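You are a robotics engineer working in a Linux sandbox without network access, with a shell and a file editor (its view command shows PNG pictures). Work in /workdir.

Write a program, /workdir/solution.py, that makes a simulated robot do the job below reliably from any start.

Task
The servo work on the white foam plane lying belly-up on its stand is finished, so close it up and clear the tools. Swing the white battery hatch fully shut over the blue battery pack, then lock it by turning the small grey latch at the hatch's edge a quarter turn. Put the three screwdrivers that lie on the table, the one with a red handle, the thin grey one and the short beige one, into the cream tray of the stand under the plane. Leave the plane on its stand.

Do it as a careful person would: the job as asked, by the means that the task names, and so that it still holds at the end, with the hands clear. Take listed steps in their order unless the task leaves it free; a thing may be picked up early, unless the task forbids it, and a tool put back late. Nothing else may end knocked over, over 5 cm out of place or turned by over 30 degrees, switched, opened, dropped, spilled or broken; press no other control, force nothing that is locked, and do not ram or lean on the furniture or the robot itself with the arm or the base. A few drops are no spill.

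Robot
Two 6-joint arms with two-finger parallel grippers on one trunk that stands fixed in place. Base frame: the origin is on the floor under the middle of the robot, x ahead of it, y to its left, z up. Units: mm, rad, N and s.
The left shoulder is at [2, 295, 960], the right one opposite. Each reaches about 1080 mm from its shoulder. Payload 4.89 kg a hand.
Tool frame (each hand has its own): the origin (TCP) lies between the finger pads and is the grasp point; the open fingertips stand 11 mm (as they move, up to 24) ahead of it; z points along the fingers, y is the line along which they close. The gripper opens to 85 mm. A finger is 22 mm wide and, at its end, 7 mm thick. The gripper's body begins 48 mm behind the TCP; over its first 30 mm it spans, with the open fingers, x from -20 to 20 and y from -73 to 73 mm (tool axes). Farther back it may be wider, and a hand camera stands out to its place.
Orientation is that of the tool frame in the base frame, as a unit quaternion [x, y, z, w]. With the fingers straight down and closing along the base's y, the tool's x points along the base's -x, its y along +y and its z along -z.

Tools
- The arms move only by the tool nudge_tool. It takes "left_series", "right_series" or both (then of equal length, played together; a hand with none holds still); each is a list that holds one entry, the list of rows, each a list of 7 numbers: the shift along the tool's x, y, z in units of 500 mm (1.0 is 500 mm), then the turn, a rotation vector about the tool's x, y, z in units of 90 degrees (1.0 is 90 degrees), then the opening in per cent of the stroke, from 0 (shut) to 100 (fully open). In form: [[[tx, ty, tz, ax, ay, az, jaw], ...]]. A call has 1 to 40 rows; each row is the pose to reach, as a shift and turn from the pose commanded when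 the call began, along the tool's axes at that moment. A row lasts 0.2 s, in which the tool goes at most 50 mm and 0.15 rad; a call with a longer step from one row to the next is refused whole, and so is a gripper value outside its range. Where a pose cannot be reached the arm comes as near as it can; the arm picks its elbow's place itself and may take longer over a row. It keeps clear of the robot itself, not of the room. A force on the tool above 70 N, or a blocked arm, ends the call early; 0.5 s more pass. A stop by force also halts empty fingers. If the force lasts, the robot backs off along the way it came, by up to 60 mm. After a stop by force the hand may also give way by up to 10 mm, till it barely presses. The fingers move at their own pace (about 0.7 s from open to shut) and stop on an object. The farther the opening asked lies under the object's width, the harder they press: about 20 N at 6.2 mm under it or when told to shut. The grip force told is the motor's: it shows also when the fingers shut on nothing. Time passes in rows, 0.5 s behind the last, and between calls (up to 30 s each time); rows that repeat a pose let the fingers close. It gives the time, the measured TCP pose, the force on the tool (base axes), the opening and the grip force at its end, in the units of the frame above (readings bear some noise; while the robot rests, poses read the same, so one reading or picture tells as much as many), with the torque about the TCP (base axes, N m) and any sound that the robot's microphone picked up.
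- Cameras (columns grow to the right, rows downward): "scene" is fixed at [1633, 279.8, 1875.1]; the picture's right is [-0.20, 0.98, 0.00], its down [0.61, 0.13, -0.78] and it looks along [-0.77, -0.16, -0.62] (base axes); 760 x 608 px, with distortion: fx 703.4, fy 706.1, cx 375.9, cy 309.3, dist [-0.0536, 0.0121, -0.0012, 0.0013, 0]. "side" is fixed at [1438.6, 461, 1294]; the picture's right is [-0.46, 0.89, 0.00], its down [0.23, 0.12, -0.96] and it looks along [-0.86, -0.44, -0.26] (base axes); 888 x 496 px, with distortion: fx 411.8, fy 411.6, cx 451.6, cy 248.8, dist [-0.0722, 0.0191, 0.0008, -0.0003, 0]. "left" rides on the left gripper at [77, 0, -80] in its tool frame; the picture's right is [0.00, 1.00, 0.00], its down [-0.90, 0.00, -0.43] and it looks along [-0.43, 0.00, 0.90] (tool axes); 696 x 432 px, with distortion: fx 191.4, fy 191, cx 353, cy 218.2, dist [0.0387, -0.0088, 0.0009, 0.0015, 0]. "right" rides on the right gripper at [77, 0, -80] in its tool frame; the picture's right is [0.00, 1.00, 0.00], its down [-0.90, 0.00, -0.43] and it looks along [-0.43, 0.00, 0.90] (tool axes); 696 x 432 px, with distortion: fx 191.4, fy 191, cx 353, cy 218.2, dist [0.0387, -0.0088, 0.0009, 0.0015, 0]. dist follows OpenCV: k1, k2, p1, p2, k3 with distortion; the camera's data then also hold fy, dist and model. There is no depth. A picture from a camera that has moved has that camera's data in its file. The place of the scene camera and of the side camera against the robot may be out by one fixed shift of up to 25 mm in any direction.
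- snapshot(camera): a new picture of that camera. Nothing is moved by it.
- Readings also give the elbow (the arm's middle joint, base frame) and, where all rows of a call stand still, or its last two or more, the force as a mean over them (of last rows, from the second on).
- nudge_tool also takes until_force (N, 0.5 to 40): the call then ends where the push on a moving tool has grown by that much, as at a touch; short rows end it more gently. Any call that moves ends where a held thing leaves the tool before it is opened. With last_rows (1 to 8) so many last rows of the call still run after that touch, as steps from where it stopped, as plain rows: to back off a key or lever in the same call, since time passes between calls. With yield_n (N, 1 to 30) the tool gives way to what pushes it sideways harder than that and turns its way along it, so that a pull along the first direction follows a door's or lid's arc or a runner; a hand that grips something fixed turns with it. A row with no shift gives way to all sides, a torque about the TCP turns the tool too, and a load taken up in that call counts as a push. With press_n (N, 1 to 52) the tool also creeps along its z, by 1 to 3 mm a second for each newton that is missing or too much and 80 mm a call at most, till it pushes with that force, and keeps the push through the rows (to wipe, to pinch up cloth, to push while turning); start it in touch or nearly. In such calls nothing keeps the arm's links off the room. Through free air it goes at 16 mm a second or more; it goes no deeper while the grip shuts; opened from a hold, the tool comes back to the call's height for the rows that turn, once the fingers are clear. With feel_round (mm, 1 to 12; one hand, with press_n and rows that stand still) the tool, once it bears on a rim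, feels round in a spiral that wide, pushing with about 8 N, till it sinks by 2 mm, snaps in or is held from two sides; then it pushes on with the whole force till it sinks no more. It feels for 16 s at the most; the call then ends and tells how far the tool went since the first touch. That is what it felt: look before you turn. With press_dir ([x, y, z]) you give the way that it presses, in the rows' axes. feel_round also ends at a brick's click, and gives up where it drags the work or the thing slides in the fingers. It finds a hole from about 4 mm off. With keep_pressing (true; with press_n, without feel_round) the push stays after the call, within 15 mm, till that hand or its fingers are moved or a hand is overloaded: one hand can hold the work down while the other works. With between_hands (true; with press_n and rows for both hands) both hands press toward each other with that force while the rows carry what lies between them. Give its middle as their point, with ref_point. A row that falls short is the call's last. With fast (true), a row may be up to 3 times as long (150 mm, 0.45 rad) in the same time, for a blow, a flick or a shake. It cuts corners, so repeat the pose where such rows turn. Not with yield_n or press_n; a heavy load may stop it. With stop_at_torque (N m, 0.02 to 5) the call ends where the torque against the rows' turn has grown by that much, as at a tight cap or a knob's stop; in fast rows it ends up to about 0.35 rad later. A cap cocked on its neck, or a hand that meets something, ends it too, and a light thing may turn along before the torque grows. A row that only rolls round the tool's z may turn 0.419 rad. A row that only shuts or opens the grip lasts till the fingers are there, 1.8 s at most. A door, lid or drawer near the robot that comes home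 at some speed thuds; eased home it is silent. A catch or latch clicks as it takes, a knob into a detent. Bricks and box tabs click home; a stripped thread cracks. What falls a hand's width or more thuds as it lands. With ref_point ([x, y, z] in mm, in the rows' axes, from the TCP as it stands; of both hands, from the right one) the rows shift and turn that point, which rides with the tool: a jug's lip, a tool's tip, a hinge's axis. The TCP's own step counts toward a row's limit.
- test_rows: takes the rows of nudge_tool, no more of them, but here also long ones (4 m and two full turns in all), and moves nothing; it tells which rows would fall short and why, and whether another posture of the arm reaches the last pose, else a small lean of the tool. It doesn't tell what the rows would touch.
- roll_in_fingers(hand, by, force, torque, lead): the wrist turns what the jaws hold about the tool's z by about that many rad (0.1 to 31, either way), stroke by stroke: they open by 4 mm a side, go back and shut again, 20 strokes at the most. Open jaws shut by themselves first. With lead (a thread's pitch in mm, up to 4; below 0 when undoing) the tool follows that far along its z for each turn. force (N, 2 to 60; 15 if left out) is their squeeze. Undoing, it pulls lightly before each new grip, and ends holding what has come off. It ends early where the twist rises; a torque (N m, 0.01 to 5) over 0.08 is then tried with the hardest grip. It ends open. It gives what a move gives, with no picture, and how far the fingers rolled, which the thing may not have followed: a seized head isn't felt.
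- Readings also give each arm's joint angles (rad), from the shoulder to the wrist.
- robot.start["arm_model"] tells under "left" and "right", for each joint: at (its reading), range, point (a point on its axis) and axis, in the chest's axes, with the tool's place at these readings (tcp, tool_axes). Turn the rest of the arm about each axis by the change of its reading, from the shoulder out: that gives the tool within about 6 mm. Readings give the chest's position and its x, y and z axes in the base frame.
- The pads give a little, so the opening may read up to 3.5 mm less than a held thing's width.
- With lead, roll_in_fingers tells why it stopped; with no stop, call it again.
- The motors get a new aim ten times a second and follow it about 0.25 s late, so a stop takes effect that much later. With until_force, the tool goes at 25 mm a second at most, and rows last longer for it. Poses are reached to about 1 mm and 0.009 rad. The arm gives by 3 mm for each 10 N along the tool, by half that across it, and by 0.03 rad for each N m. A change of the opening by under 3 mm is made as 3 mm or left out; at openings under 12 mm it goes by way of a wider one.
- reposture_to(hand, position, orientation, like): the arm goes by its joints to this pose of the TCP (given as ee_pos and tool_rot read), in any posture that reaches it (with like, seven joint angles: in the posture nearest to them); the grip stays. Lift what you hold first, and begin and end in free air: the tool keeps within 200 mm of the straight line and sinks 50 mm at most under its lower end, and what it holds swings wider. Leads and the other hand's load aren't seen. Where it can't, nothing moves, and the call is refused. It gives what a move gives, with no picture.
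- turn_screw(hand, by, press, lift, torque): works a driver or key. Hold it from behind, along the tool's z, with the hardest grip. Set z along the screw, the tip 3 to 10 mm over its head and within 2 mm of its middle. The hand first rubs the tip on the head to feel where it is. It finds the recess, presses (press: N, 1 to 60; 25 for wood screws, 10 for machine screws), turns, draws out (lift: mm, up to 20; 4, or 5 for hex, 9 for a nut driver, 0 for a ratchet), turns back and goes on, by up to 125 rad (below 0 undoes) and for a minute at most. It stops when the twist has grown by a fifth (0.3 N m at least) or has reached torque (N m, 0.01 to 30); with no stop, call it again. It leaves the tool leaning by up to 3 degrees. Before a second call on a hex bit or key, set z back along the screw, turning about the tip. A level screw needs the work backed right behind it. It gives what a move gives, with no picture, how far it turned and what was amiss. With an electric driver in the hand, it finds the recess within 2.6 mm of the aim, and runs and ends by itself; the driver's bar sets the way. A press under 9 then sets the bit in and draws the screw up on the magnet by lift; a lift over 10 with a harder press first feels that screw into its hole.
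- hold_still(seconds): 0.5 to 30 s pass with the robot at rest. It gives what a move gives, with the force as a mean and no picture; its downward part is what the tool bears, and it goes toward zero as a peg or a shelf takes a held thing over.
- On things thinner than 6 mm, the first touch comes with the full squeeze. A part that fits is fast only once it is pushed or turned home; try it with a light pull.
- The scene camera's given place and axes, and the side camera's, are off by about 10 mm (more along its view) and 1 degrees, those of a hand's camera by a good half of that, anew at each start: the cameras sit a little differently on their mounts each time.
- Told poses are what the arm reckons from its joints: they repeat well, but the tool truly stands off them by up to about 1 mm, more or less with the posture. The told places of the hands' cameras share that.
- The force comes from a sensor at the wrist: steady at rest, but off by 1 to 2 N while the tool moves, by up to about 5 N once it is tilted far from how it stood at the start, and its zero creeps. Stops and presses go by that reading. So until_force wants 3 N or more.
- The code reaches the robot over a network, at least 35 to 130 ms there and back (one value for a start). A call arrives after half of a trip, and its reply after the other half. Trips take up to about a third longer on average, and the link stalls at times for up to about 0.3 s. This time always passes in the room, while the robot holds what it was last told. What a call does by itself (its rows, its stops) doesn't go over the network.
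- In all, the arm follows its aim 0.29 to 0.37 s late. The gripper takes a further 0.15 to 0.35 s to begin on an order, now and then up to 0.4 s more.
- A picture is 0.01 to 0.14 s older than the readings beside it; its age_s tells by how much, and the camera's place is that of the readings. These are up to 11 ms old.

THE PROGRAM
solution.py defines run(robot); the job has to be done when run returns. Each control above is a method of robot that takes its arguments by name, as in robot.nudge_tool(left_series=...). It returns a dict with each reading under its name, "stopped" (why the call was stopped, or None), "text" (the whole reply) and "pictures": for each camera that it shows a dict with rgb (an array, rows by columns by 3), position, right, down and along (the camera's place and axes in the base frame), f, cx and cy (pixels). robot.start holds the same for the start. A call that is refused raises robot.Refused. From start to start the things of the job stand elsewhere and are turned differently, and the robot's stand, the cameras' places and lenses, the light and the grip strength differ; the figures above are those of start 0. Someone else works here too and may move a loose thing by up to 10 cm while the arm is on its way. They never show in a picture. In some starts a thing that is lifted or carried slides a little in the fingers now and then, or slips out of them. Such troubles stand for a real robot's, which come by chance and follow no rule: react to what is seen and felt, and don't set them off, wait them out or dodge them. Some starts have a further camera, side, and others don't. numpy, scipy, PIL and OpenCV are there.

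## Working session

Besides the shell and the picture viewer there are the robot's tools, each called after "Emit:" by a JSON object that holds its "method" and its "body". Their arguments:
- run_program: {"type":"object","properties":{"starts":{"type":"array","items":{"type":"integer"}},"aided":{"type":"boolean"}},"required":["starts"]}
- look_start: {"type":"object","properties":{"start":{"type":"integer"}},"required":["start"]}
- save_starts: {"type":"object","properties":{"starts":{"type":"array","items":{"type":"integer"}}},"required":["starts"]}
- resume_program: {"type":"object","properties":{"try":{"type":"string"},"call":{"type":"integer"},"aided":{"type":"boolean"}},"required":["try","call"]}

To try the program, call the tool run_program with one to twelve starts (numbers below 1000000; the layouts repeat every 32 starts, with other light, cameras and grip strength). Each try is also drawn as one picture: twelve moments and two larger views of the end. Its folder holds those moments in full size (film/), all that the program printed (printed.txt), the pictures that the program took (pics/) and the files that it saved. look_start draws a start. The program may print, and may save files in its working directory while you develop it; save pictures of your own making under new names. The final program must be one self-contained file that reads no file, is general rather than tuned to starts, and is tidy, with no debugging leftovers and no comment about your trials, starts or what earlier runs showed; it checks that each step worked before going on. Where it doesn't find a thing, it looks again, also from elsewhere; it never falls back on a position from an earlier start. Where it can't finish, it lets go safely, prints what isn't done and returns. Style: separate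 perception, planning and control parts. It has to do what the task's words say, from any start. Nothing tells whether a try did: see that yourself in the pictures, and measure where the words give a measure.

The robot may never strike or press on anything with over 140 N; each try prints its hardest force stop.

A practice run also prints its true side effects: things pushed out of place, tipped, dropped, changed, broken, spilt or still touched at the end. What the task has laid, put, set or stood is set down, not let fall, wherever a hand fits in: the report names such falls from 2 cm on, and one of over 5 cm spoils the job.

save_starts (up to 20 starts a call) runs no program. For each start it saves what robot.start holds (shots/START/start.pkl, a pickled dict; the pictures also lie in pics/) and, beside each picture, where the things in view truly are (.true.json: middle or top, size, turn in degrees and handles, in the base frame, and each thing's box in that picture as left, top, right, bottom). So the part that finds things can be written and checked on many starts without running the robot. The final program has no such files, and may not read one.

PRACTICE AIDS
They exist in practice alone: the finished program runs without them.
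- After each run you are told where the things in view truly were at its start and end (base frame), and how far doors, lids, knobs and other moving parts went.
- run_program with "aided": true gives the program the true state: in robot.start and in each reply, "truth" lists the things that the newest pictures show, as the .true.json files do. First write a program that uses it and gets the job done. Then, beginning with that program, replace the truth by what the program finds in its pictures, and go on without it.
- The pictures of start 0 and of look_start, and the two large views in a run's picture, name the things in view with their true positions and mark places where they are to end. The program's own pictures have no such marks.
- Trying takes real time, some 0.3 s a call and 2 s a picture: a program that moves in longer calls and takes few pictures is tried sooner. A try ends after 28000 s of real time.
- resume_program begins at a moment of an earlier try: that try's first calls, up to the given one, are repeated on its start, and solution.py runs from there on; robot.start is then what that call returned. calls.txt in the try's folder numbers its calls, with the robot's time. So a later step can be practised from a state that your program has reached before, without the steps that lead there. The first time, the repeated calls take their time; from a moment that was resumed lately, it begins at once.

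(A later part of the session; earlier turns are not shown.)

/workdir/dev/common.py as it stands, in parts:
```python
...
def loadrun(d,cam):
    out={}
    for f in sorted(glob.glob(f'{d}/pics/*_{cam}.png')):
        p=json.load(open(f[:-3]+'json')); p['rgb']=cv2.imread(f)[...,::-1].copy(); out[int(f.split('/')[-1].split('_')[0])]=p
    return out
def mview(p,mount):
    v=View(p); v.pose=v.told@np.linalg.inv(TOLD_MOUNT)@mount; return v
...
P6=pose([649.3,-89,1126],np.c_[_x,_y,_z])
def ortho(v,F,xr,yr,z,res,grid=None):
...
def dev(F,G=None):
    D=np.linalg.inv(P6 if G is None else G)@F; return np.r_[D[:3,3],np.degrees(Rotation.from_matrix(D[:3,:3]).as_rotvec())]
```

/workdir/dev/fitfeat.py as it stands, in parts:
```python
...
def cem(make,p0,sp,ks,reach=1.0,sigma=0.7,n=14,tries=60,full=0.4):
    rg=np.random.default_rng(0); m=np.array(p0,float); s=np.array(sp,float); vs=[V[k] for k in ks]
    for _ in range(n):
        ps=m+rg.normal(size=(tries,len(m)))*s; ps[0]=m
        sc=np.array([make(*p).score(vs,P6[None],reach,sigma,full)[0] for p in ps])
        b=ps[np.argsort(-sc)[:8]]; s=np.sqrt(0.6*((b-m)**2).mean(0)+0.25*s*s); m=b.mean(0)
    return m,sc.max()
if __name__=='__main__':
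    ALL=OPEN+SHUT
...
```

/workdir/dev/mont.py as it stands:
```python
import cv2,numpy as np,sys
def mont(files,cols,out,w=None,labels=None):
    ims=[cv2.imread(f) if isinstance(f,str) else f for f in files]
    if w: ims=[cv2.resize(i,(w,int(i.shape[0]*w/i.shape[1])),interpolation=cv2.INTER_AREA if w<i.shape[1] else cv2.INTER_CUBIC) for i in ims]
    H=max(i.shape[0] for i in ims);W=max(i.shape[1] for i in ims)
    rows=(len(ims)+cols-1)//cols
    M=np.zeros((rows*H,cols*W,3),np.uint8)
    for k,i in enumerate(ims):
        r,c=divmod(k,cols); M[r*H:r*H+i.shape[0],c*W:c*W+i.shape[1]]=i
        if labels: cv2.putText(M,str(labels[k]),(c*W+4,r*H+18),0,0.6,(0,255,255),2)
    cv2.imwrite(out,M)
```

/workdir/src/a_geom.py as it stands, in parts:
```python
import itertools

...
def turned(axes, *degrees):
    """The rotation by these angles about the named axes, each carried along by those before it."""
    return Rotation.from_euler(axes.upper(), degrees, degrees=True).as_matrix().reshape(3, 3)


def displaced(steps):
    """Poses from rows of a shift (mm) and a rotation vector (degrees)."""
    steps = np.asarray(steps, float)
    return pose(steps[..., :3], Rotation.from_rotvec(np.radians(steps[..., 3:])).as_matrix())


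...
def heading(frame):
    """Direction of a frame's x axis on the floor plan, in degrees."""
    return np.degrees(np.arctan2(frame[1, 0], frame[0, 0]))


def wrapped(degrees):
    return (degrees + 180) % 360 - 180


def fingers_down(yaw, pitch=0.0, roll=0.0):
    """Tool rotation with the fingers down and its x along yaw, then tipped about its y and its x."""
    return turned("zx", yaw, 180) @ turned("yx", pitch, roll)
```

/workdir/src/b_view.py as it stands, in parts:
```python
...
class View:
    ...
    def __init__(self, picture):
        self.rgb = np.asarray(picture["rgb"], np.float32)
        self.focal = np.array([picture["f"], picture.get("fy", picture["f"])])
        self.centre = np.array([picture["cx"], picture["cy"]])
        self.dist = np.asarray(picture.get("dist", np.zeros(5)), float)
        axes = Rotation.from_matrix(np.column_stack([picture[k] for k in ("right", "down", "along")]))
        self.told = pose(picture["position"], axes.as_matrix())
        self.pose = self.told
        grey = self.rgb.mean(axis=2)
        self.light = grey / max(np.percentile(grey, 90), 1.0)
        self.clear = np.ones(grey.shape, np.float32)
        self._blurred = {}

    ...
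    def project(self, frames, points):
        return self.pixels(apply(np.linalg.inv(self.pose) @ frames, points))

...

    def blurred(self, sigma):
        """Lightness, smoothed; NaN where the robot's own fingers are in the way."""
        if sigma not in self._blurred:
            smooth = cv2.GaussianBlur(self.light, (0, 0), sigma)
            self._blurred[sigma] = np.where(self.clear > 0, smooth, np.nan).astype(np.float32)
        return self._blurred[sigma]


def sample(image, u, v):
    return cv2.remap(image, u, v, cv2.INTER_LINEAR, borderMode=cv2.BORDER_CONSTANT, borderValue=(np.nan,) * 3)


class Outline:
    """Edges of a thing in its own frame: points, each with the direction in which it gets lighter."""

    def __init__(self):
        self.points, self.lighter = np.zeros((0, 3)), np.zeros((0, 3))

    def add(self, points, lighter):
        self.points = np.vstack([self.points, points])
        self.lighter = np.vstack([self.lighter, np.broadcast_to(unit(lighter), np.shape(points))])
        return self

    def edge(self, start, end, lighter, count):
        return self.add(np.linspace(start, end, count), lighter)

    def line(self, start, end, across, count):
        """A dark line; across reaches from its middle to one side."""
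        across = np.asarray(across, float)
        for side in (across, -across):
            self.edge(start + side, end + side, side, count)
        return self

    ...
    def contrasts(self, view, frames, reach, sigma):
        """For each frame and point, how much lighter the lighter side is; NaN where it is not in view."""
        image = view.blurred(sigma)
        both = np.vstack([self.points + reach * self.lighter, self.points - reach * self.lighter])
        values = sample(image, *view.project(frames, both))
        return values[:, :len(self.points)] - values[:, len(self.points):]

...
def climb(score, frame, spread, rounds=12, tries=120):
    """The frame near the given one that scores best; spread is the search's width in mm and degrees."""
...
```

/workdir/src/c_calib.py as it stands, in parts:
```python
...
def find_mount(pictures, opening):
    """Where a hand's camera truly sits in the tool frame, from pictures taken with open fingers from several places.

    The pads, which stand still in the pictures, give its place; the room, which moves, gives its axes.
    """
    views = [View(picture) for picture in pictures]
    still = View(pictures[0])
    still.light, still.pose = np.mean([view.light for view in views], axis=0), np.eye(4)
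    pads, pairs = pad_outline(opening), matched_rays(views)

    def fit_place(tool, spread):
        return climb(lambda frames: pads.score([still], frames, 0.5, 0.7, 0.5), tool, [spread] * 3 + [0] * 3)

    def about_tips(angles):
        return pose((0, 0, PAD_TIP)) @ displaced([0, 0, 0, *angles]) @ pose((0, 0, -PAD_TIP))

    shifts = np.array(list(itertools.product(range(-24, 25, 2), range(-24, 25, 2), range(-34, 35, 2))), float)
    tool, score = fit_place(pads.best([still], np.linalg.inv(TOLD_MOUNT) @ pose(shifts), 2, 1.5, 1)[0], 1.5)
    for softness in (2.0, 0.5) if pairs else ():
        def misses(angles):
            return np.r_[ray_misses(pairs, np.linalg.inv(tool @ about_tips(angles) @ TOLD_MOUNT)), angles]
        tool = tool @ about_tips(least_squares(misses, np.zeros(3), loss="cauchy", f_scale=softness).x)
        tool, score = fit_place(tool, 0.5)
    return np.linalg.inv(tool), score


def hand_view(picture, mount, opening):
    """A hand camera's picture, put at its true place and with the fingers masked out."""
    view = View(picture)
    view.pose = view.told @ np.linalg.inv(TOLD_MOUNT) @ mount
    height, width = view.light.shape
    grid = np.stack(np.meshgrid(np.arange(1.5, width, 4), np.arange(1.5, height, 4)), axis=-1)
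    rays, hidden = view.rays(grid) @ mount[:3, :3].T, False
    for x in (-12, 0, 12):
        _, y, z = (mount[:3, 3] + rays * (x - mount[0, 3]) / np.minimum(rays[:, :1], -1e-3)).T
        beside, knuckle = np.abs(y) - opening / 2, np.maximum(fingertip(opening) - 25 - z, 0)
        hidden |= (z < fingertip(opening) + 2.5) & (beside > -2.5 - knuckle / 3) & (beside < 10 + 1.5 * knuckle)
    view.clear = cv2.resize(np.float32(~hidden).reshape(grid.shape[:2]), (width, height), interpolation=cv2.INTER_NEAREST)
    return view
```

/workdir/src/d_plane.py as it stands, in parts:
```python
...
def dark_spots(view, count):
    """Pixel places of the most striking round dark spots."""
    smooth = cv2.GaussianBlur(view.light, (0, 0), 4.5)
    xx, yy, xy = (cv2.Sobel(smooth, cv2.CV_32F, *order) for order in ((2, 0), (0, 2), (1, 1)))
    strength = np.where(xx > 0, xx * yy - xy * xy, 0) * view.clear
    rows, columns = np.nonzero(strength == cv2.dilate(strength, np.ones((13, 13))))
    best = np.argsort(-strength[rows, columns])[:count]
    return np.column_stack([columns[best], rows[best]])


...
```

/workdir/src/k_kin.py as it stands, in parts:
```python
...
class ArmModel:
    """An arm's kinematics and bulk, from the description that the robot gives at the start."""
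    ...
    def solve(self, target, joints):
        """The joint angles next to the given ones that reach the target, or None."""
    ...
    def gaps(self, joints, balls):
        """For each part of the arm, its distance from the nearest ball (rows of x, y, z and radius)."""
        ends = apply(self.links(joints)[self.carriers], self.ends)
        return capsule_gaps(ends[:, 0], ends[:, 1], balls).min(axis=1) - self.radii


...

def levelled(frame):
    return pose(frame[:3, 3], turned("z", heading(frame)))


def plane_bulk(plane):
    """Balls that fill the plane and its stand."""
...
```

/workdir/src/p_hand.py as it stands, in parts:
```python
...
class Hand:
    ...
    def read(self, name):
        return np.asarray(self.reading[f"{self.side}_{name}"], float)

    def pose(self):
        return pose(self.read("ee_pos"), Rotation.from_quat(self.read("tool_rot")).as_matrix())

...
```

View /workdir/out/a.png

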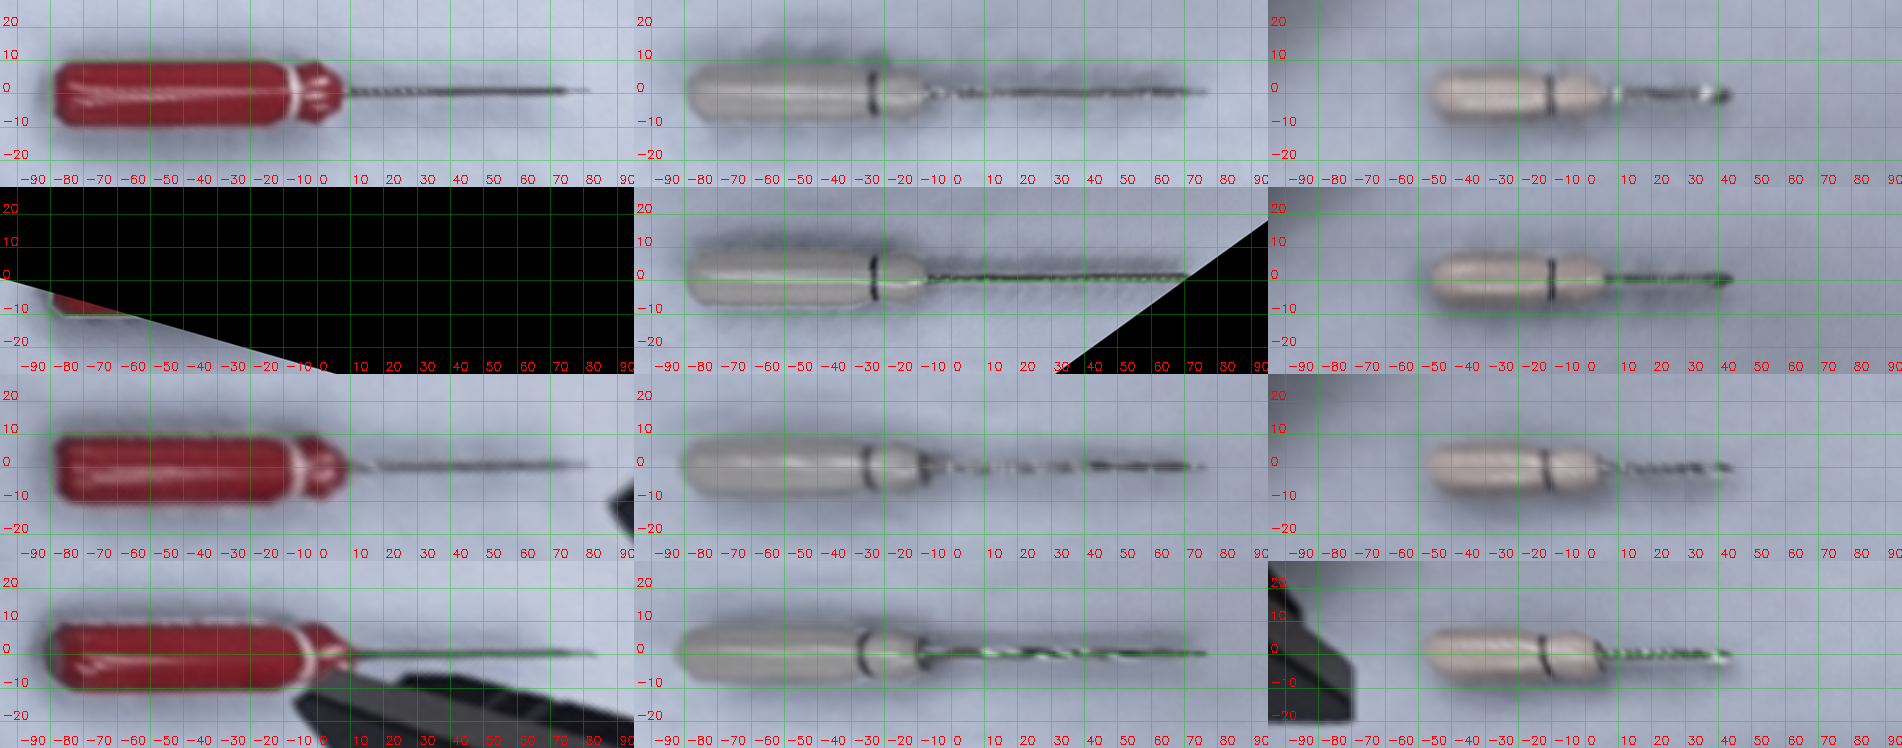

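```bash
cd /workdir && cat > dev/t.py <<'E'
exec(open('/workdir/dev/common.py').read())
R=loadrun('runs/003_start6','left'); mr,ml=pickle.load(open('out/m6.pkl','rb'))
T=pose((741,-72,814),turned('z',-12))
ims=[]
for k,z in ((28,0),(30,0),(32,0),(39,0),(30,-31.5),(39,-31.5)):
    v=mview(R[k],ml); ims.append(ortho(v,T,(-190,170),(-170,190),z,0.58,20))
mont(ims,3,'out/a.png')
E
python3 dev/t.py
cat > dev/t2.py <<'E'
exec(open('/workdir/dev/common.py').read())
st=pickle.load(open('shots/3/start.pkl','rb')); arm=ArmModel(st,'left'); q0=np.array(st['left_joint angles'])[arm.moving]
for name,sh in (('A',(0,0,0)),('B',(-35.4,35.4,0))):
    P=pose(sh)@P6; T=pose(sh)@pose((741,-72,814),turned('z',-12)); B=plane_bulk(P)
    q1=arm.solve(pose((720,250,1000),fingers_down(180)),arm.solve(pose((550,250,1200),fingers_down(180)),q0))
    for yaw in (90,270):
      q2=arm.solve(T@pose((-50,200,100),fingers_down((yaw+180)/2)),q1); q2=arm.solve(T@pose((-50,200,100),fingers_down(yaw)),q2)
      print(name,'yaw',yaw)
      for x in (-78,-50,-22):
        for y in (25,60,80,100):
            row=[]
            for lean in (0,10,15,20,25):
              for roll in (0,7):
                Rm=turned('xy',-lean,-roll)@fingers_down(yaw); g=[]
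                for z in (-10,40):
                    q=arm.solve(T@pose(np.array((x,y,z-17))+Rm@[0,0,-17],Rm),q2); g.append(arm.gaps(q,B))
                g=np.min(g,axis=0); row.append('%4.0f#%d'%(g.min(),g.argmin()))
              row.append('|')
            print(x,y,' '.join(row))
E
python3 dev/t2.py
```

```text
A yaw 90
-78 25  -38#5  -36#5 |  -28#8  -26#8 |  -20#8  -18#8 |   -9#8  -14#4 |    3#8  -14#4 |
-78 60  -17#8  -15#8 |    0#8  -12#4 |   12#8  -14#4 |   17#4  -11#4 |   23#4   -3#4 |
-78 80   -1#8  -10#4 |   16#4  -14#4 |   17#4  -11#4 |   22#4   -2#4 |   30#4    9#4 |
-78 100   17#5  -11#4 |   16#4  -13#4 |   21#4   -4#4 |   30#4    9#4 |   41#4   22#4 |
-50 25  -38#5  -38#5 |  -29#8  -28#8 |  -21#8  -20#8 |  -10#8  -10#8 |    1#8    2#8 |
-50 60  -18#8  -17#8 |   -1#8    0#8 |   11#8   11#8 |   22#8   16#4 |   32#8   21#4 |
-50 80   -3#8   -1#8 |   18#8   13#4 |   30#8   15#4 |   37#0   21#4 |   37#0   29#4 |
-50 100   15#8   15#4 |   37#8   14#4 |   39#0   20#4 |   39#0   29#4 |   39#0   40#4 |
-22 25  -40#5  -39#5 |  -33#8  -30#8 |  -24#8  -23#8 |  -13#8  -12#8 |   -1#8    0#8 |
-22 60  -22#8  -19#8 |   -3#8   -2#8 |    9#8   10#8 |   20#8   21#8 |   23#0   30#0 |
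-22 80   -5#8   -3#8 |   16#8   17#8 |   24#0   29#8 |   25#0   33#0 |   26#0   33#0 |
-22 100   14#8   15#8 |   25#0   35#0 |   27#0   35#0 |   28#0   36#0 |   29#0   36#0 |
A yaw 270
-78 25  -38#5  -36#5 |  -16#7  -14#7 |  -14#7  -13#4 |  -14#7  -14#4 |  -14#7  -14#4 |
-78 60   -5#7   -8#4 |   -3#7  -12#4 |   -3#7  -14#4 |   -1#7  -11#4 |    4#7   -3#4 |
-78 80    5#7  -10#4 |    5#7  -14#4 |    8#7  -11#4 |   13#7   -2#4 |   21#7    9#4 |
-78 100   16#7  -11#4 |   16#4  -13#4 |   22#4   -4#4 |   30#4    9#4 |   39#7   22#4 |
-50 25  -38#5  -38#5 |  -18#7  -17#7 |  -16#7  -15#7 |  -15#7  -14#7 |  -16#7  -15#7 |
-50 60   -7#7   -6#7 |   -5#7   -4#7 |   -6#7   -4#7 |   -3#7   -2#7 |    2#7    3#7 |
-50 80    3#7    5#7 |    3#7    4#7 |    6#7    7#7 |   11#7   12#7 |   19#7   20#7 |
-50 100   14#7   15#7 |   16#7   14#4 |   21#7   20#4 |   28#7   29#7 |   37#7   37#7 |
-22 25  -40#5  -39#5 |  -21#7  -19#7 |  -19#7  -17#7 |  -18#7  -16#7 |  -19#7  -16#7 |
-22 60  -10#7   -8#7 |   -8#7   -5#7 |   -8#7   -6#7 |   -6#7   -4#7 |   -0#7    2#7 |
-22 80    0#7    3#7 |    0#7    3#7 |    3#7    5#7 |    9#7   11#7 |   17#7   18#7 |
-22 100   11#7   13#7 |   14#7   15#7 |   19#7   20#7 |   26#7   27#7 |   29#0   36#0 |
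B yaw 90
-78 25  -38#5  -36#5 |  -28#8  -26#8 |  -20#8  -18#8 |   -9#8  -14#4 |    3#8  -15#4 |
-78 60  -17#8  -15#8 |    0#8  -13#4 |   12#8  -15#4 |   16#4  -13#4 |   20#4   -6#4 |
-78 80   -1#8  -10#4 |   16#4  -15#4 |   16#4  -13#4 |   20#4   -5#4 |   22#0    5#4 |
-78 100   17#5  -12#4 |   16#4  -15#4 |   20#4   -7#4 |   24#0    5#4 |   22#0   18#4 |
-50 25  -38#5  -38#5 |  -29#8  -28#8 |  -21#8  -20#8 |  -10#8  -10#8 |    1#8    2#8 |
-50 60  -18#8  -17#8 |   -1#8    0#8 |   11#8   11#8 |   15#0   14#4 |   12#0   18#0 |
-50 80   -3#8   -1#8 |   18#8   13#4 |   17#0   14#4 |   15#0   19#4 |   13#0   18#0 |
-50 100   15#8   15#4 |   18#0   13#4 |   17#0   17#4 |   15#0   21#0 |   14#0   19#0 |
-22 25  -40#5  -39#5 |  -33#8  -30#8 |  -24#8  -23#8 |  -13#8  -12#8 |   -1#8    0#8 |
-22 60  -22#8  -19#8 |   -3#8   -2#8 |    5#0   10#8 |    4#0   11#0 |    3#0    9#0 |
-22 80   -5#8   -3#8 |    7#0   15#0 |    6#0   13#0 |    5#0   12#0 |    4#0   10#0 |
-22 100    8#0   15#8 |    8#0   15#0 |    7#0   14#0 |    6#0   12#0 |    6#0   11#0 |
B yaw 270
-78 25  -38#5  -36#5 |  -16#7  -14#7 |  -14#7  -14#4 |  -14#7  -14#4 |  -14#7  -14#4 |
-78 60   -5#7   -9#4 |   -3#7  -13#4 |   -3#7  -15#4 |   -1#7  -13#4 |    4#7   -6#4 |
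-78 80    5#7  -10#4 |    5#7  -15#4 |    8#7  -13#4 |   13#7   -5#4 |   21#7    5#4 |
-78 100   16#7  -12#4 |   16#4  -14#4 |   20#4   -7#4 |   24#0    5#4 |   22#0   18#4 |
-50 25  -38#5  -38#5 |  -18#7  -17#7 |  -16#7  -15#7 |  -15#7  -14#7 |  -16#7  -15#7 |
-50 60   -7#7   -6#7 |   -5#7   -4#7 |   -6#7   -4#7 |   -3#7   -2#7 |    2#7    3#7 |
-50 80    3#7    5#7 |    3#7    4#7 |    6#7    7#7 |   11#7   12#7 |   13#0   18#0 |
-50 100   14#7   15#4 |   16#7   13#4 |   17#0   18#4 |   15#0   21#0 |   14#0   19#0 |
-22 25  -40#5  -39#5 |  -21#7  -19#7 |  -19#7  -17#7 |  -18#7  -16#7 |  -19#7  -16#7 |
-22 60  -10#7   -8#7 |   -8#7   -5#7 |   -8#7   -6#7 |   -6#7   -4#7 |   -0#7    2#7 |
-22 80    0#7    3#7 |    0#7    3#7 |    3#7    5#7 |    5#0   11#7 |    4#0   10#0 |
-22 100    8#0   13#7 |    8#0   15#0 |    7#0   14#0 |    6#0   12#0 |    6#0   11#0 |
```

View /workdir/out/a.png

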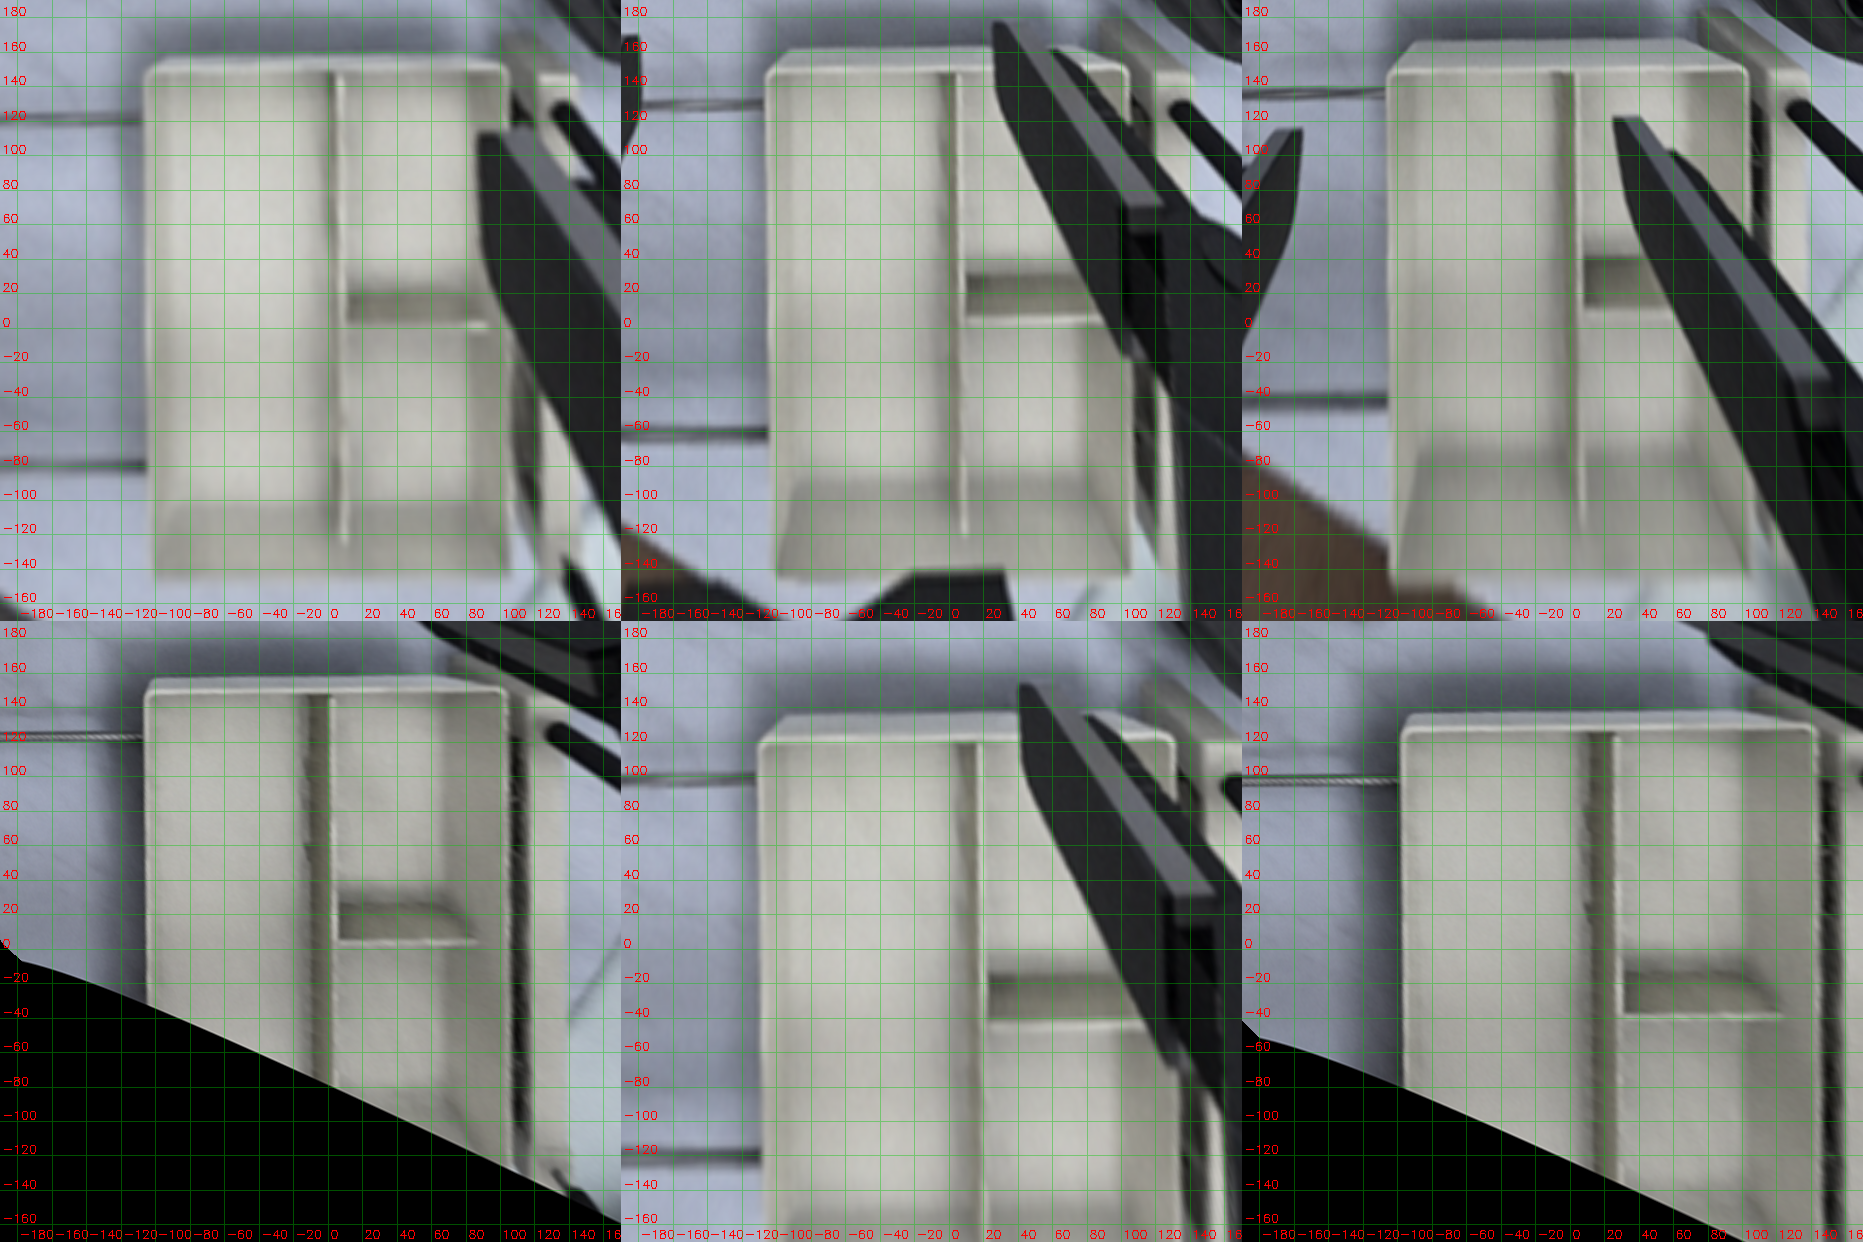

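```bash
cd /workdir && cat > dev/t.py <<'E'
exec(open('/workdir/dev/fitfeat.py').read().split("if __name__")[0])
R=loadrun('runs/003_start6','left')
V={k:hand_view(R[k],ml,85) for k in (28,30,32,35,37,39)}; K=list(V)
P6=pose((741,-72,814),turned('z',-12))
def ridge(o,a,b,ac,n):
    a,b,ac=map(np.array,(a,b,ac)); return o.edge(a+ac,b+ac,-ac,n).edge(a-ac,b-ac,ac,n)
for kw in (dict(reach=1.0),):
  print('tail rim',cem(lambda x,x2,z:Outline().edge((x,0,z),(x2,140,z),(1,0,0),12),[-106,-106,0],[2,2,3],K,**kw))
  print('tail rim z0',cem(lambda x,x2:Outline().edge((x,-100,0),(x2,140,0),(1,0,0),12),[-106,-106],[2,2],K,**kw))
  print('left rim',cem(lambda y,y2,z:ridge(Outline(),(-95,y,z),(95,y2,z),(0,1.3,0),12),[149,149,0],[2,2,3],K,**kw))
  print('left foot',cem(lambda y,y2,z:Outline().edge((-90,y,z),(90,y2,z),(0,-1,0),12),[148,148,-34],[2,2,3],K,**kw))
  print('divider',cem(lambda x,x2,z:ridge(Outline(),(x,10,z),(x2,140,z),(1.3,0,0),12),[5,5,-3],[2,2,3],K,**kw))
  print('cross',cem(lambda y,z:ridge(Outline(),(15,y,z),(80,y,z),(0,1.3,0),12),[0,-3],[2,3],K,**kw))
  print('front',cem(lambda x,z:Outline().edge((x,0,z),(x,120,z),(-1,0,0),12),[105,0],[2,3],K,**kw))
  print('rod',cem(lambda y,z:Outline().line((-230,y,z),(-130,y,z),(0,2,0),12),[95,-36],[3,3],K,**kw))
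  print('rod',cem(lambda y,z:Outline().line((-230,y,z),(-130,y,z),(0,2,0),12),[-118,-36],[5,3],K,**kw))
ims=[]
for k in (28,30,37,39):
    c=np.log(cv2.GaussianBlur(V[k].rgb,(0,0),0.8)+12)
    for im in ((c[...,0]-c[...,2])*400+128,(c[...,0]-c[...,1])*800+128): ims.append(cv2.cvtColor(np.clip(im,0,255).astype(np.uint8),cv2.COLOR_GRAY2BGR))
mont(ims[:6],2,'out/a.png')
E
python3 dev/t.py
```

```text
tail rim (array([-105.32, -107.07,   -0.02]), np.float32(0.39600292))
tail rim z0 (array([-104.35, -106.87]), np.float32(0.27245542))
left rim (array([149.72, 151.58,   0.35]), np.float32(0.13492522))
left foot (array([140.3 , 141.84, -26.22]), np.float32(0.26252985))
divider (array([ 9.14,  7.84, -6.25]), np.float32(0.13381909))
cross (array([-1.08, -3.38]), np.float32(0.048902392))
front (array([105.16,   0.3 ]), np.float32(0.18451734))
rod (array([ 99.37, -32.28]), np.float32(0.18801771))
rod (array([-123.47,  -34.21]), np.float32(0.09021479))
```

View /workdir/out/a.png

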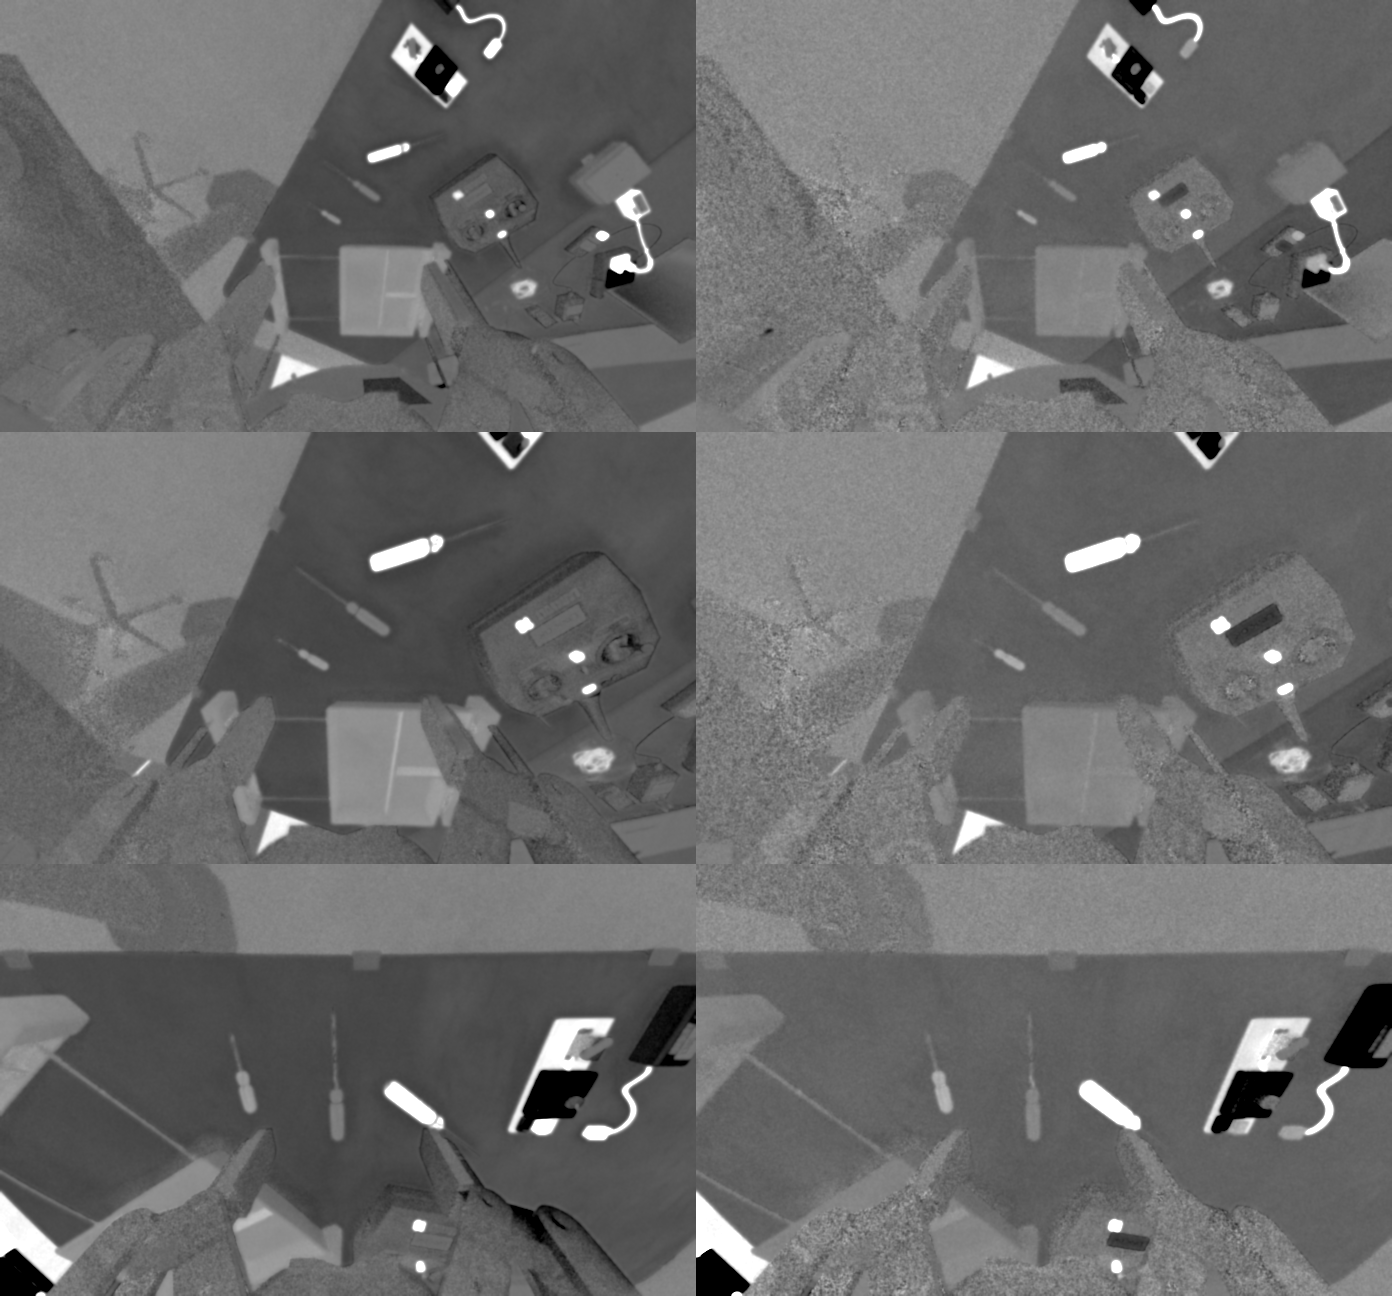

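```bash
cd /workdir && python3 - <<'E'
s=open('/workdir/src/b_view.py').read()
s=s.replace('''        self.light = grey / max(np.percentile(grey, 90), 1.0)
        self.clear''','''        red, green, blue = np.moveaxis(np.log(self.rgb + 12), 2, 0)
        self.channels = {"light": grey / max(np.percentile(grey, 90), 1.0), "warmth": red - blue, "redness": red - green}
        self.clear''')
s=s.replace('''    def blurred(self, sigma):
        """Lightness, smoothed; NaN where the robot's own fingers are in the way."""
        if sigma not in self._blurred:
            smooth = cv2.GaussianBlur(self.light, (0, 0), sigma)
            self._blurred[sigma] = np.where(self.clear > 0, smooth, np.nan).astype(np.float32)
        return self._blurred[sigma]


def sample(image, u, v):
    return cv2.remap(image, u, v, cv2.INTER_LINEAR, borderMode=cv2.BORDER_CONSTANT, borderValue=(np.nan,) * 3)
''','''    def sample(self, channel, sigma, frames, points):
        """A smoothed channel at these points of each frame; NaN off the picture and behind the robot's fingers."""
        if (channel, sigma) not in self._smoothed:
            smooth = cv2.GaussianBlur(self.channels[channel], (0, 0), sigma)
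            self._smoothed[channel, sigma] = np.where(self.clear > 0, smooth, np.nan).astype(np.float32)
        return cv2.remap(self._smoothed[channel, sigma], *self.project(frames, points), cv2.INTER_LINEAR,
                         borderMode=cv2.BORDER_CONSTANT, borderValue=np.nan)
''')
s=s.replace("self._blurred = {}","self._smoothed = {}")
s=s.replace('''    """Edges of a thing in its own frame: points, each with the direction in which it gets lighter."""

    def __init__(self):
        self.points, self.lighter = np.zeros((0, 3)), np.zeros((0, 3))
''','''    """Edges of a thing in its own frame: points, each with the direction in which a picture's channel rises."""

    def __init__(self, channel="light"):
        self.channel, self.points, self.lighter = channel, np.zeros((0, 3)), np.zeros((0, 3))
''')
s=s.replace('''        image = view.blurred(sigma)
''','')
s=s.replace("values = sample(image, *view.project(frames, both))","values = view.sample(self.channel, sigma, frames, both)")
s=s.replace("lighter","rising").replace("how much rising the rising side is","by how much the channel rises")
s=s.replace('''    def line(self, start, end, across, count):
        """A dark line; across reaches from its middle to one side."""
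        across = np.asarray(across, float)
        for side in (across, -across):
            self.edge(start + side, end + side, side, count)''','''    def line(self, start, end, across, count, sign=1):
        """A dark line (or a light one, with sign -1); across reaches from its middle to one side."""
        across = np.asarray(across, float)
        for side in (across, -across):
            self.edge(start + side, end + side, sign * side, count)''')
s=s.replace("darker inside (or rising, with sign -1)","dark inside (or light, with sign -1)")
open('/workdir/src/b_view.py','w').write(s)
s=open('/workdir/src/c_calib.py').read()
s=s.replace('''    still.light, still.pose = np.mean([view.light for view in views], axis=0), np.eye(4)
''','''    still.channels["light"], still.pose = np.mean([view.channels["light"] for view in views], axis=0), np.eye(4)
''').replace("view.light.shape","view.clear.shape")
open('/workdir/src/c_calib.py','w').write(s)
s=open('/workdir/src/d_plane.py').read()
s=s.replace("view.light",'view.channels["light"]')
open('/workdir/src/d_plane.py','w').write(s)
E
cat > src/e_table.py <<'E'


# ======================================================================== perception: the tray and the screwdrivers
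# The tray's frame has its origin in the middle of its rim; x points to the plane's nose, z up.
# A screwdriver's frame has its origin on its axis, where the handle is gripped; x points to the tip, z up.

TRAY_HALF = np.array([106.0, 150.0])
TRAY_FLOOR, TABLE = -31.5, -54.0                                # heights in the tray's frame

Screwdriver = namedtuple("Screwdriver", "name butt neck tip radius redness")
BEIGE = Screwdriver("short beige screwdriver", -21, 31, 70, 6.5, (0.05, 0.35))
GREY = Screwdriver("thin grey screwdriver", -34, 37, 122, 8.3, (0.0, 0.2))
RED = Screwdriver("red screwdriver", -41, 46, 119, 10.0, (0.4, 2.0))


def find_tray(views, plane):
    """The frame of the cream tray, sought on the stand under the plane, and how well it fits."""
    x, y = TRAY_HALF
    cream = Outline("warmth").edge((-x, 10 - y, 0), (-x, y - 10, 0), (1, 0, 0), 24)
    cream.edge((10 - x, -y, 0), (x - 10, -y, 0), (0, 1, 0), 10).edge((10 - x, y, 0), (x - 10, y, 0), (0, -1, 0), 16)
    cream.edge((10 - x, y - 2, -34), (x - 10, y - 2, -34), (0, -1, 0), 10)
    rim = Outline().edge((-x, 0, 0), (-x, y - 10, 0), (1, 0, 0), 12).edge((x, 0, 0), (x, y - 30, 0), (-1, 0, 0), 12)
    rim.line((10 - x, y - 1, 0), (x - 10, y - 1, 0), (0, 1.3, 0), 12, -1)

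    def score(frames):
        return cream.score(views, frames, 2, 1.0, 0.1) + rim.score(views, frames, 1, 0.7)

    shifts = itertools.product(range(-100, 151, 6), range(-30, 91, 6), range(-330, -289, 10), [0], [0], range(-8, 9, 4))
    tray = cream.best(views, levelled(plane) @ displaced(list(shifts)), 6, 1.5, 1)[0]
    tray, _ = climb(lambda frames: cream.score(views, frames, 4, 1.5, 0.1), tray, (4, 4, 6, 0, 0, 2))
    return climb(score, tray, (2, 2, 3, 0, 0, 1))


def screwdriver_parts(tool):
    """Outlines that all have to show: the handle's sides and ends, warmer in colour than the cloth, and the shaft."""
    radius = tool.radius
    parts = [Outline("warmth").edge((tool.butt + 5, side * radius, 0), (tool.neck - 12, side * radius, 0), (0, -side, 0), 8)
             for side in (1, -1)]
    parts.append(Outline("warmth").edge((tool.butt, -radius / 3, 0), (tool.butt, radius / 3, 0), (1, 0, 0), 3))
    parts.append(Outline("warmth").edge((tool.neck - 2, -radius / 2, 0), (tool.neck - 2, radius / 2, 0), (-1, 0, 0), 2))
    return parts + [Outline().line((tool.neck + 5, 0, 0), (tool.tip - 8, 0, 0), (0, 1.8, 0), 12)]


def part_scores(parts, views, frames, reach):
    """For each part and frame, how clearly the part shows in those views that have it in sight."""
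    scores = []
    for part in parts:
        shown = np.tanh(np.array([part.contrasts(view, frames, reach, 0.8) for view in views]) / 0.1)
        scores.append(np.nansum(shown, axis=(0, 2)) / np.maximum(np.isfinite(shown).sum(axis=(0, 2)), len(part.points)))
    return np.array(scores)


def warm_spots(views, level, extent):
    """Places on a level frame, within its extent, that are warmer in colour than what lies round them."""
    xs, ys = (np.arange(*span, 3.0) for span in extent)
    rows = level @ pose([(0, y, 0) for y in ys])
    maps = np.array([view.sample("warmth", 1.0, rows, [(x, 0, 0) for x in xs]) for view in views])
    seen = np.isfinite(maps).sum(axis=0)
    warmth = np.where(seen > 0, np.nansum(maps, axis=0) / np.maximum(seen, 1), 9).astype(np.float32)
    above = cv2.morphologyEx(warmth, cv2.MORPH_TOPHAT, cv2.getStructuringElement(cv2.MORPH_ELLIPSE, (11, 11)))
    j, i = np.nonzero(cv2.erode(np.where(seen > 0, above, 0), np.ones((3, 3))) > 0.04)
    return np.column_stack([xs[i], ys[j], np.zeros(len(i))])


def has_colour(tool, views, frame):
    """Whether what lies at the frame is as much redder than the cloth beside it as this screwdriver's handle."""
    along = np.linspace(tool.butt + 6, tool.neck - 22, 6)
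    rows = frame @ pose([(0, side * (tool.radius + 5), 0) for side in (0, 1, -1)])
    values = np.hstack([view.sample("redness", 1.0, rows, [(x, 0, 0) for x in along]) for view in views])
    gains = (values[0] - values[1:]).ravel()
    gains = gains[np.isfinite(gains)]
    return len(gains) > 0 and tool.redness[0] < np.median(gains) < tool.redness[1]


def find_screwdriver(tool, views, table, extent):
    """The screwdriver's frame if it lies on the table (a level frame) within the extent in x and y, else None."""
    parts, level = screwdriver_parts(tool), table @ pose((0, 0, tool.radius - 0.5))
    turns = displaced([(0, 0, 0, 0, 0, yaw) for yaw in range(0, 360, 10)])
    frames = (level @ pose(warm_spots(views, level, extent))[:, None] @ turns).reshape(-1, 4, 4)
    if not len(frames):
        return None
    rough = np.concatenate([part_scores(parts[:4], views, frames[i:i + 8000], 4).mean(axis=0)
                            for i in range(0, len(frames), 8000)])
    best, found = 0.25, None
    for _ in range(8):
        frame = frames[rough.argmax()]
        rough[(np.linalg.norm(frames[:, :3, 3] - frame[:3, 3], axis=1) < 25) & (frames[:, :3, 0] @ frame[:3, 0] > 0)] = -1
        if not has_colour(tool, views, frame):
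            continue
        frame, _ = climb(lambda f: part_scores(parts, views, f, 2.5).mean(axis=0), frame, (3, 2, 0, 0, 0, 4), 8, 80)
        weakest = part_scores(parts, views, frame[None], 3).min()
        LOG.append((tool.name, frame, part_scores(parts, views, frame[None], 3)[:, 0]))
        if weakest > best:
            best, found = weakest, frame
    return found
E
sed -i 's/^import itertools/import itertools\nfrom collections import namedtuple/' src/a_geom.py
python3 - <<'E'
s=open('/workdir/src/k_kin.py').read()
blk='''def levelled(frame):
    return pose(frame[:3, 3], turned("z", heading(frame)))


'''
s=s.replace(blk,''); open('/workdir/src/k_kin.py','w').write(s)
s=open('/workdir/src/a_geom.py').read()
s=s.replace('def wrapped(',blk+'def wrapped('); open('/workdir/src/a_geom.py','w').write(s)
E
cat > dev/t.py <<'E'
exec(open('/workdir/dev/common.py').read())
R=loadrun('runs/003_start6','left'); mr,ml=pickle.load(open('out/m6.pkl','rb'))
V={k:hand_view(R[k],ml,85) for k in (28,30,32,35,37,39)}
T0=pose((741,-72,814),turned('z',-12))
for ks in ([28,30,35,39],[28,30],[30],[28,35,39]):
    t=time.time(); T,s=find_tray([V[k] for k in ks],P6); print(ks,dev(T,T0),s,time.time()-t)
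TR={RED.name:pose((836,278,769.5),turned('z',6))@pose((-38,0,0)),GREY.name:pose((716,232,768),turned('z',135))@pose((-45,0,0)),BEIGE.name:pose((640,166,766),turned('z',135))@pose((-25,0,0))}
for ks in ([28,30,35,39],[28],[30],[35],[37],[39]):
  for tool in (BEIGE,GREY,RED):
    LOG=[];t=time.time(); F=find_screwdriver(tool,[V[k] for k in ks],T0@pose((0,0,TABLE)),((-350,450),(-50,700)))
    print(ks,tool.name,None if F is None else dev(F,TR[tool.name])[[0,1,5]],round(time.time()-t,1),[l[2] for l in sorted(LOG,key=lambda l:-l[2].min())[:2]])
E
python3 dev/t.py
```

```text
[28, 30, 35, 39] [ 0.57  1.27 -0.29  0.    0.    0.58] 0.6980757713317871 0.7173075675964355
[28, 30] [0.83 2.93 1.06 0.   0.   0.63] 0.5839693546295166 0.32848405838012695
[30] [1.   2.61 0.87 0.   0.   0.63] 0.6580334901809692 0.17520666122436523
[28, 35, 39] [ 0.38  1.37 -0.11  0.    0.    0.55] 0.718650758266449 0.4915792942047119
[28, 30, 35, 39] short beige screwdriver [ 0.31 -0.51 -0.33] 0.5 [array([0.88, 0.88, 0.87, 0.84, 0.63]), array([1.  , 0.54, 1.  , 0.99, 0.03])]
[28, 30, 35, 39] thin grey screwdriver [0.27 0.18 0.38] 0.4 [array([0.76, 0.77, 0.7 , 0.62, 0.67]), array([0.74, 0.77, 0.56, 0.65, 0.  ])]
[28, 30, 35, 39] red screwdriver [ 1.47 -0.59  0.6 ] 0.4 [array([1.  , 1.  , 1.  , 1.  , 0.86]), array([1.  , 1.  , 0.99, 1.  , 0.04])]
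[28] short beige screwdriver [  59.74 -353.19  178.73] 0.1 [array([1.  , 0.74, 1.  , 1.  , 0.39]), array([0.52, 0.72, 1.  , 1.  , 0.33])]
[28] thin grey screwdriver [ 1.37 -0.07  0.17] 0.1 [array([0.64, 0.66, 0.61, 0.48, 0.45]), array([0.58, 0.98, 1.  , 0.27, 0.32])]
[28] red screwdriver [ 1.81 -1.73  1.31] 0.1 [array([1.  , 1.  , 1.  , 0.99, 0.68]), array([1.  , 1.  , 1.  , 1.  , 0.01])]
[30] short beige screwdriver [ 1.1  -0.21 -0.9 ] 0.1 [array([0.89, 0.88, 0.91, 0.85, 0.6 ]), array([0.89, 0.89, 0.86, 0.9 , 0.02])]
[30] thin grey screwdriver [1.13 0.31 0.58] 0.1 [array([0.8 , 0.82, 0.79, 0.7 , 0.79]), array([0.3 , 0.7 , 0.77, 0.85, 0.03])]
[30] red screwdriver [ 0.   -0.15  0.51] 0.1 [array([1.  , 1.  , 1.  , 1.  , 0.96]), array([1.  , 1.  , 1.  , 1.  , 0.06])]
[35] short beige screwdriver [-0.61 -0.41 -1.03] 0.1 [array([0.91, 0.91, 0.92, 0.87, 0.74]), array([0.84, 1.  , 1.  , 0.94, 0.02])]
[35] thin grey screwdriver [-0.48  0.31  0.1 ] 0.1 [array([0.78, 0.79, 0.72, 0.59, 0.78]), array([0.48, 0.74, 0.99, 0.81, 0.26])]
[35] red screwdriver [-0.87 -0.81  1.01] 0.1 [array([1.  , 1.  , 1.  , 1.  , 0.85]), array([1.  , 1.  , 1.  , 1.  , 0.07])]
[37] short beige screwdriver [-0.81 -0.14 -1.08] 0.1 [array([0.93, 0.94, 0.93, 0.91, 0.68]), array([0.74, 1.  , 1.  , 0.9 , 0.09])]
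[37] thin grey screwdriver [-0.56  0.13  0.5 ] 0.1 [array([0.84, 0.84, 0.69, 0.7 , 0.64]), array([0.54, 0.66, 1.  , 0.99, 0.22])]
[37] red screwdriver [4.16 0.5  0.14] 0.1 [array([1.  , 0.75, 1.  , 0.49, 0.66]), array([0.75, 0.98, 0.33, 1.  , 0.04])]
[39] short beige screwdriver [-0.25 -0.31 -0.01] 0.1 [array([0.96, 0.95, 0.94, 0.92, 0.88]), array([0.98, 0.34, 0.96, 0.99, 0.05])]
[39] thin grey screwdriver [0.26 0.07 0.8 ] 0.1 [array([0.81, 0.8 , 0.7 , 0.74, 0.78]), array([0.7 , 0.71, 0.9 , 0.01, 0.04])]
[39] red screwdriver [-0.04 -0.14  0.12] 0.1 [array([1.  , 1.  , 1.  , 1.  , 0.95]), array([1.  , 1.  , 0.99, 1.  , 0.07])]
```

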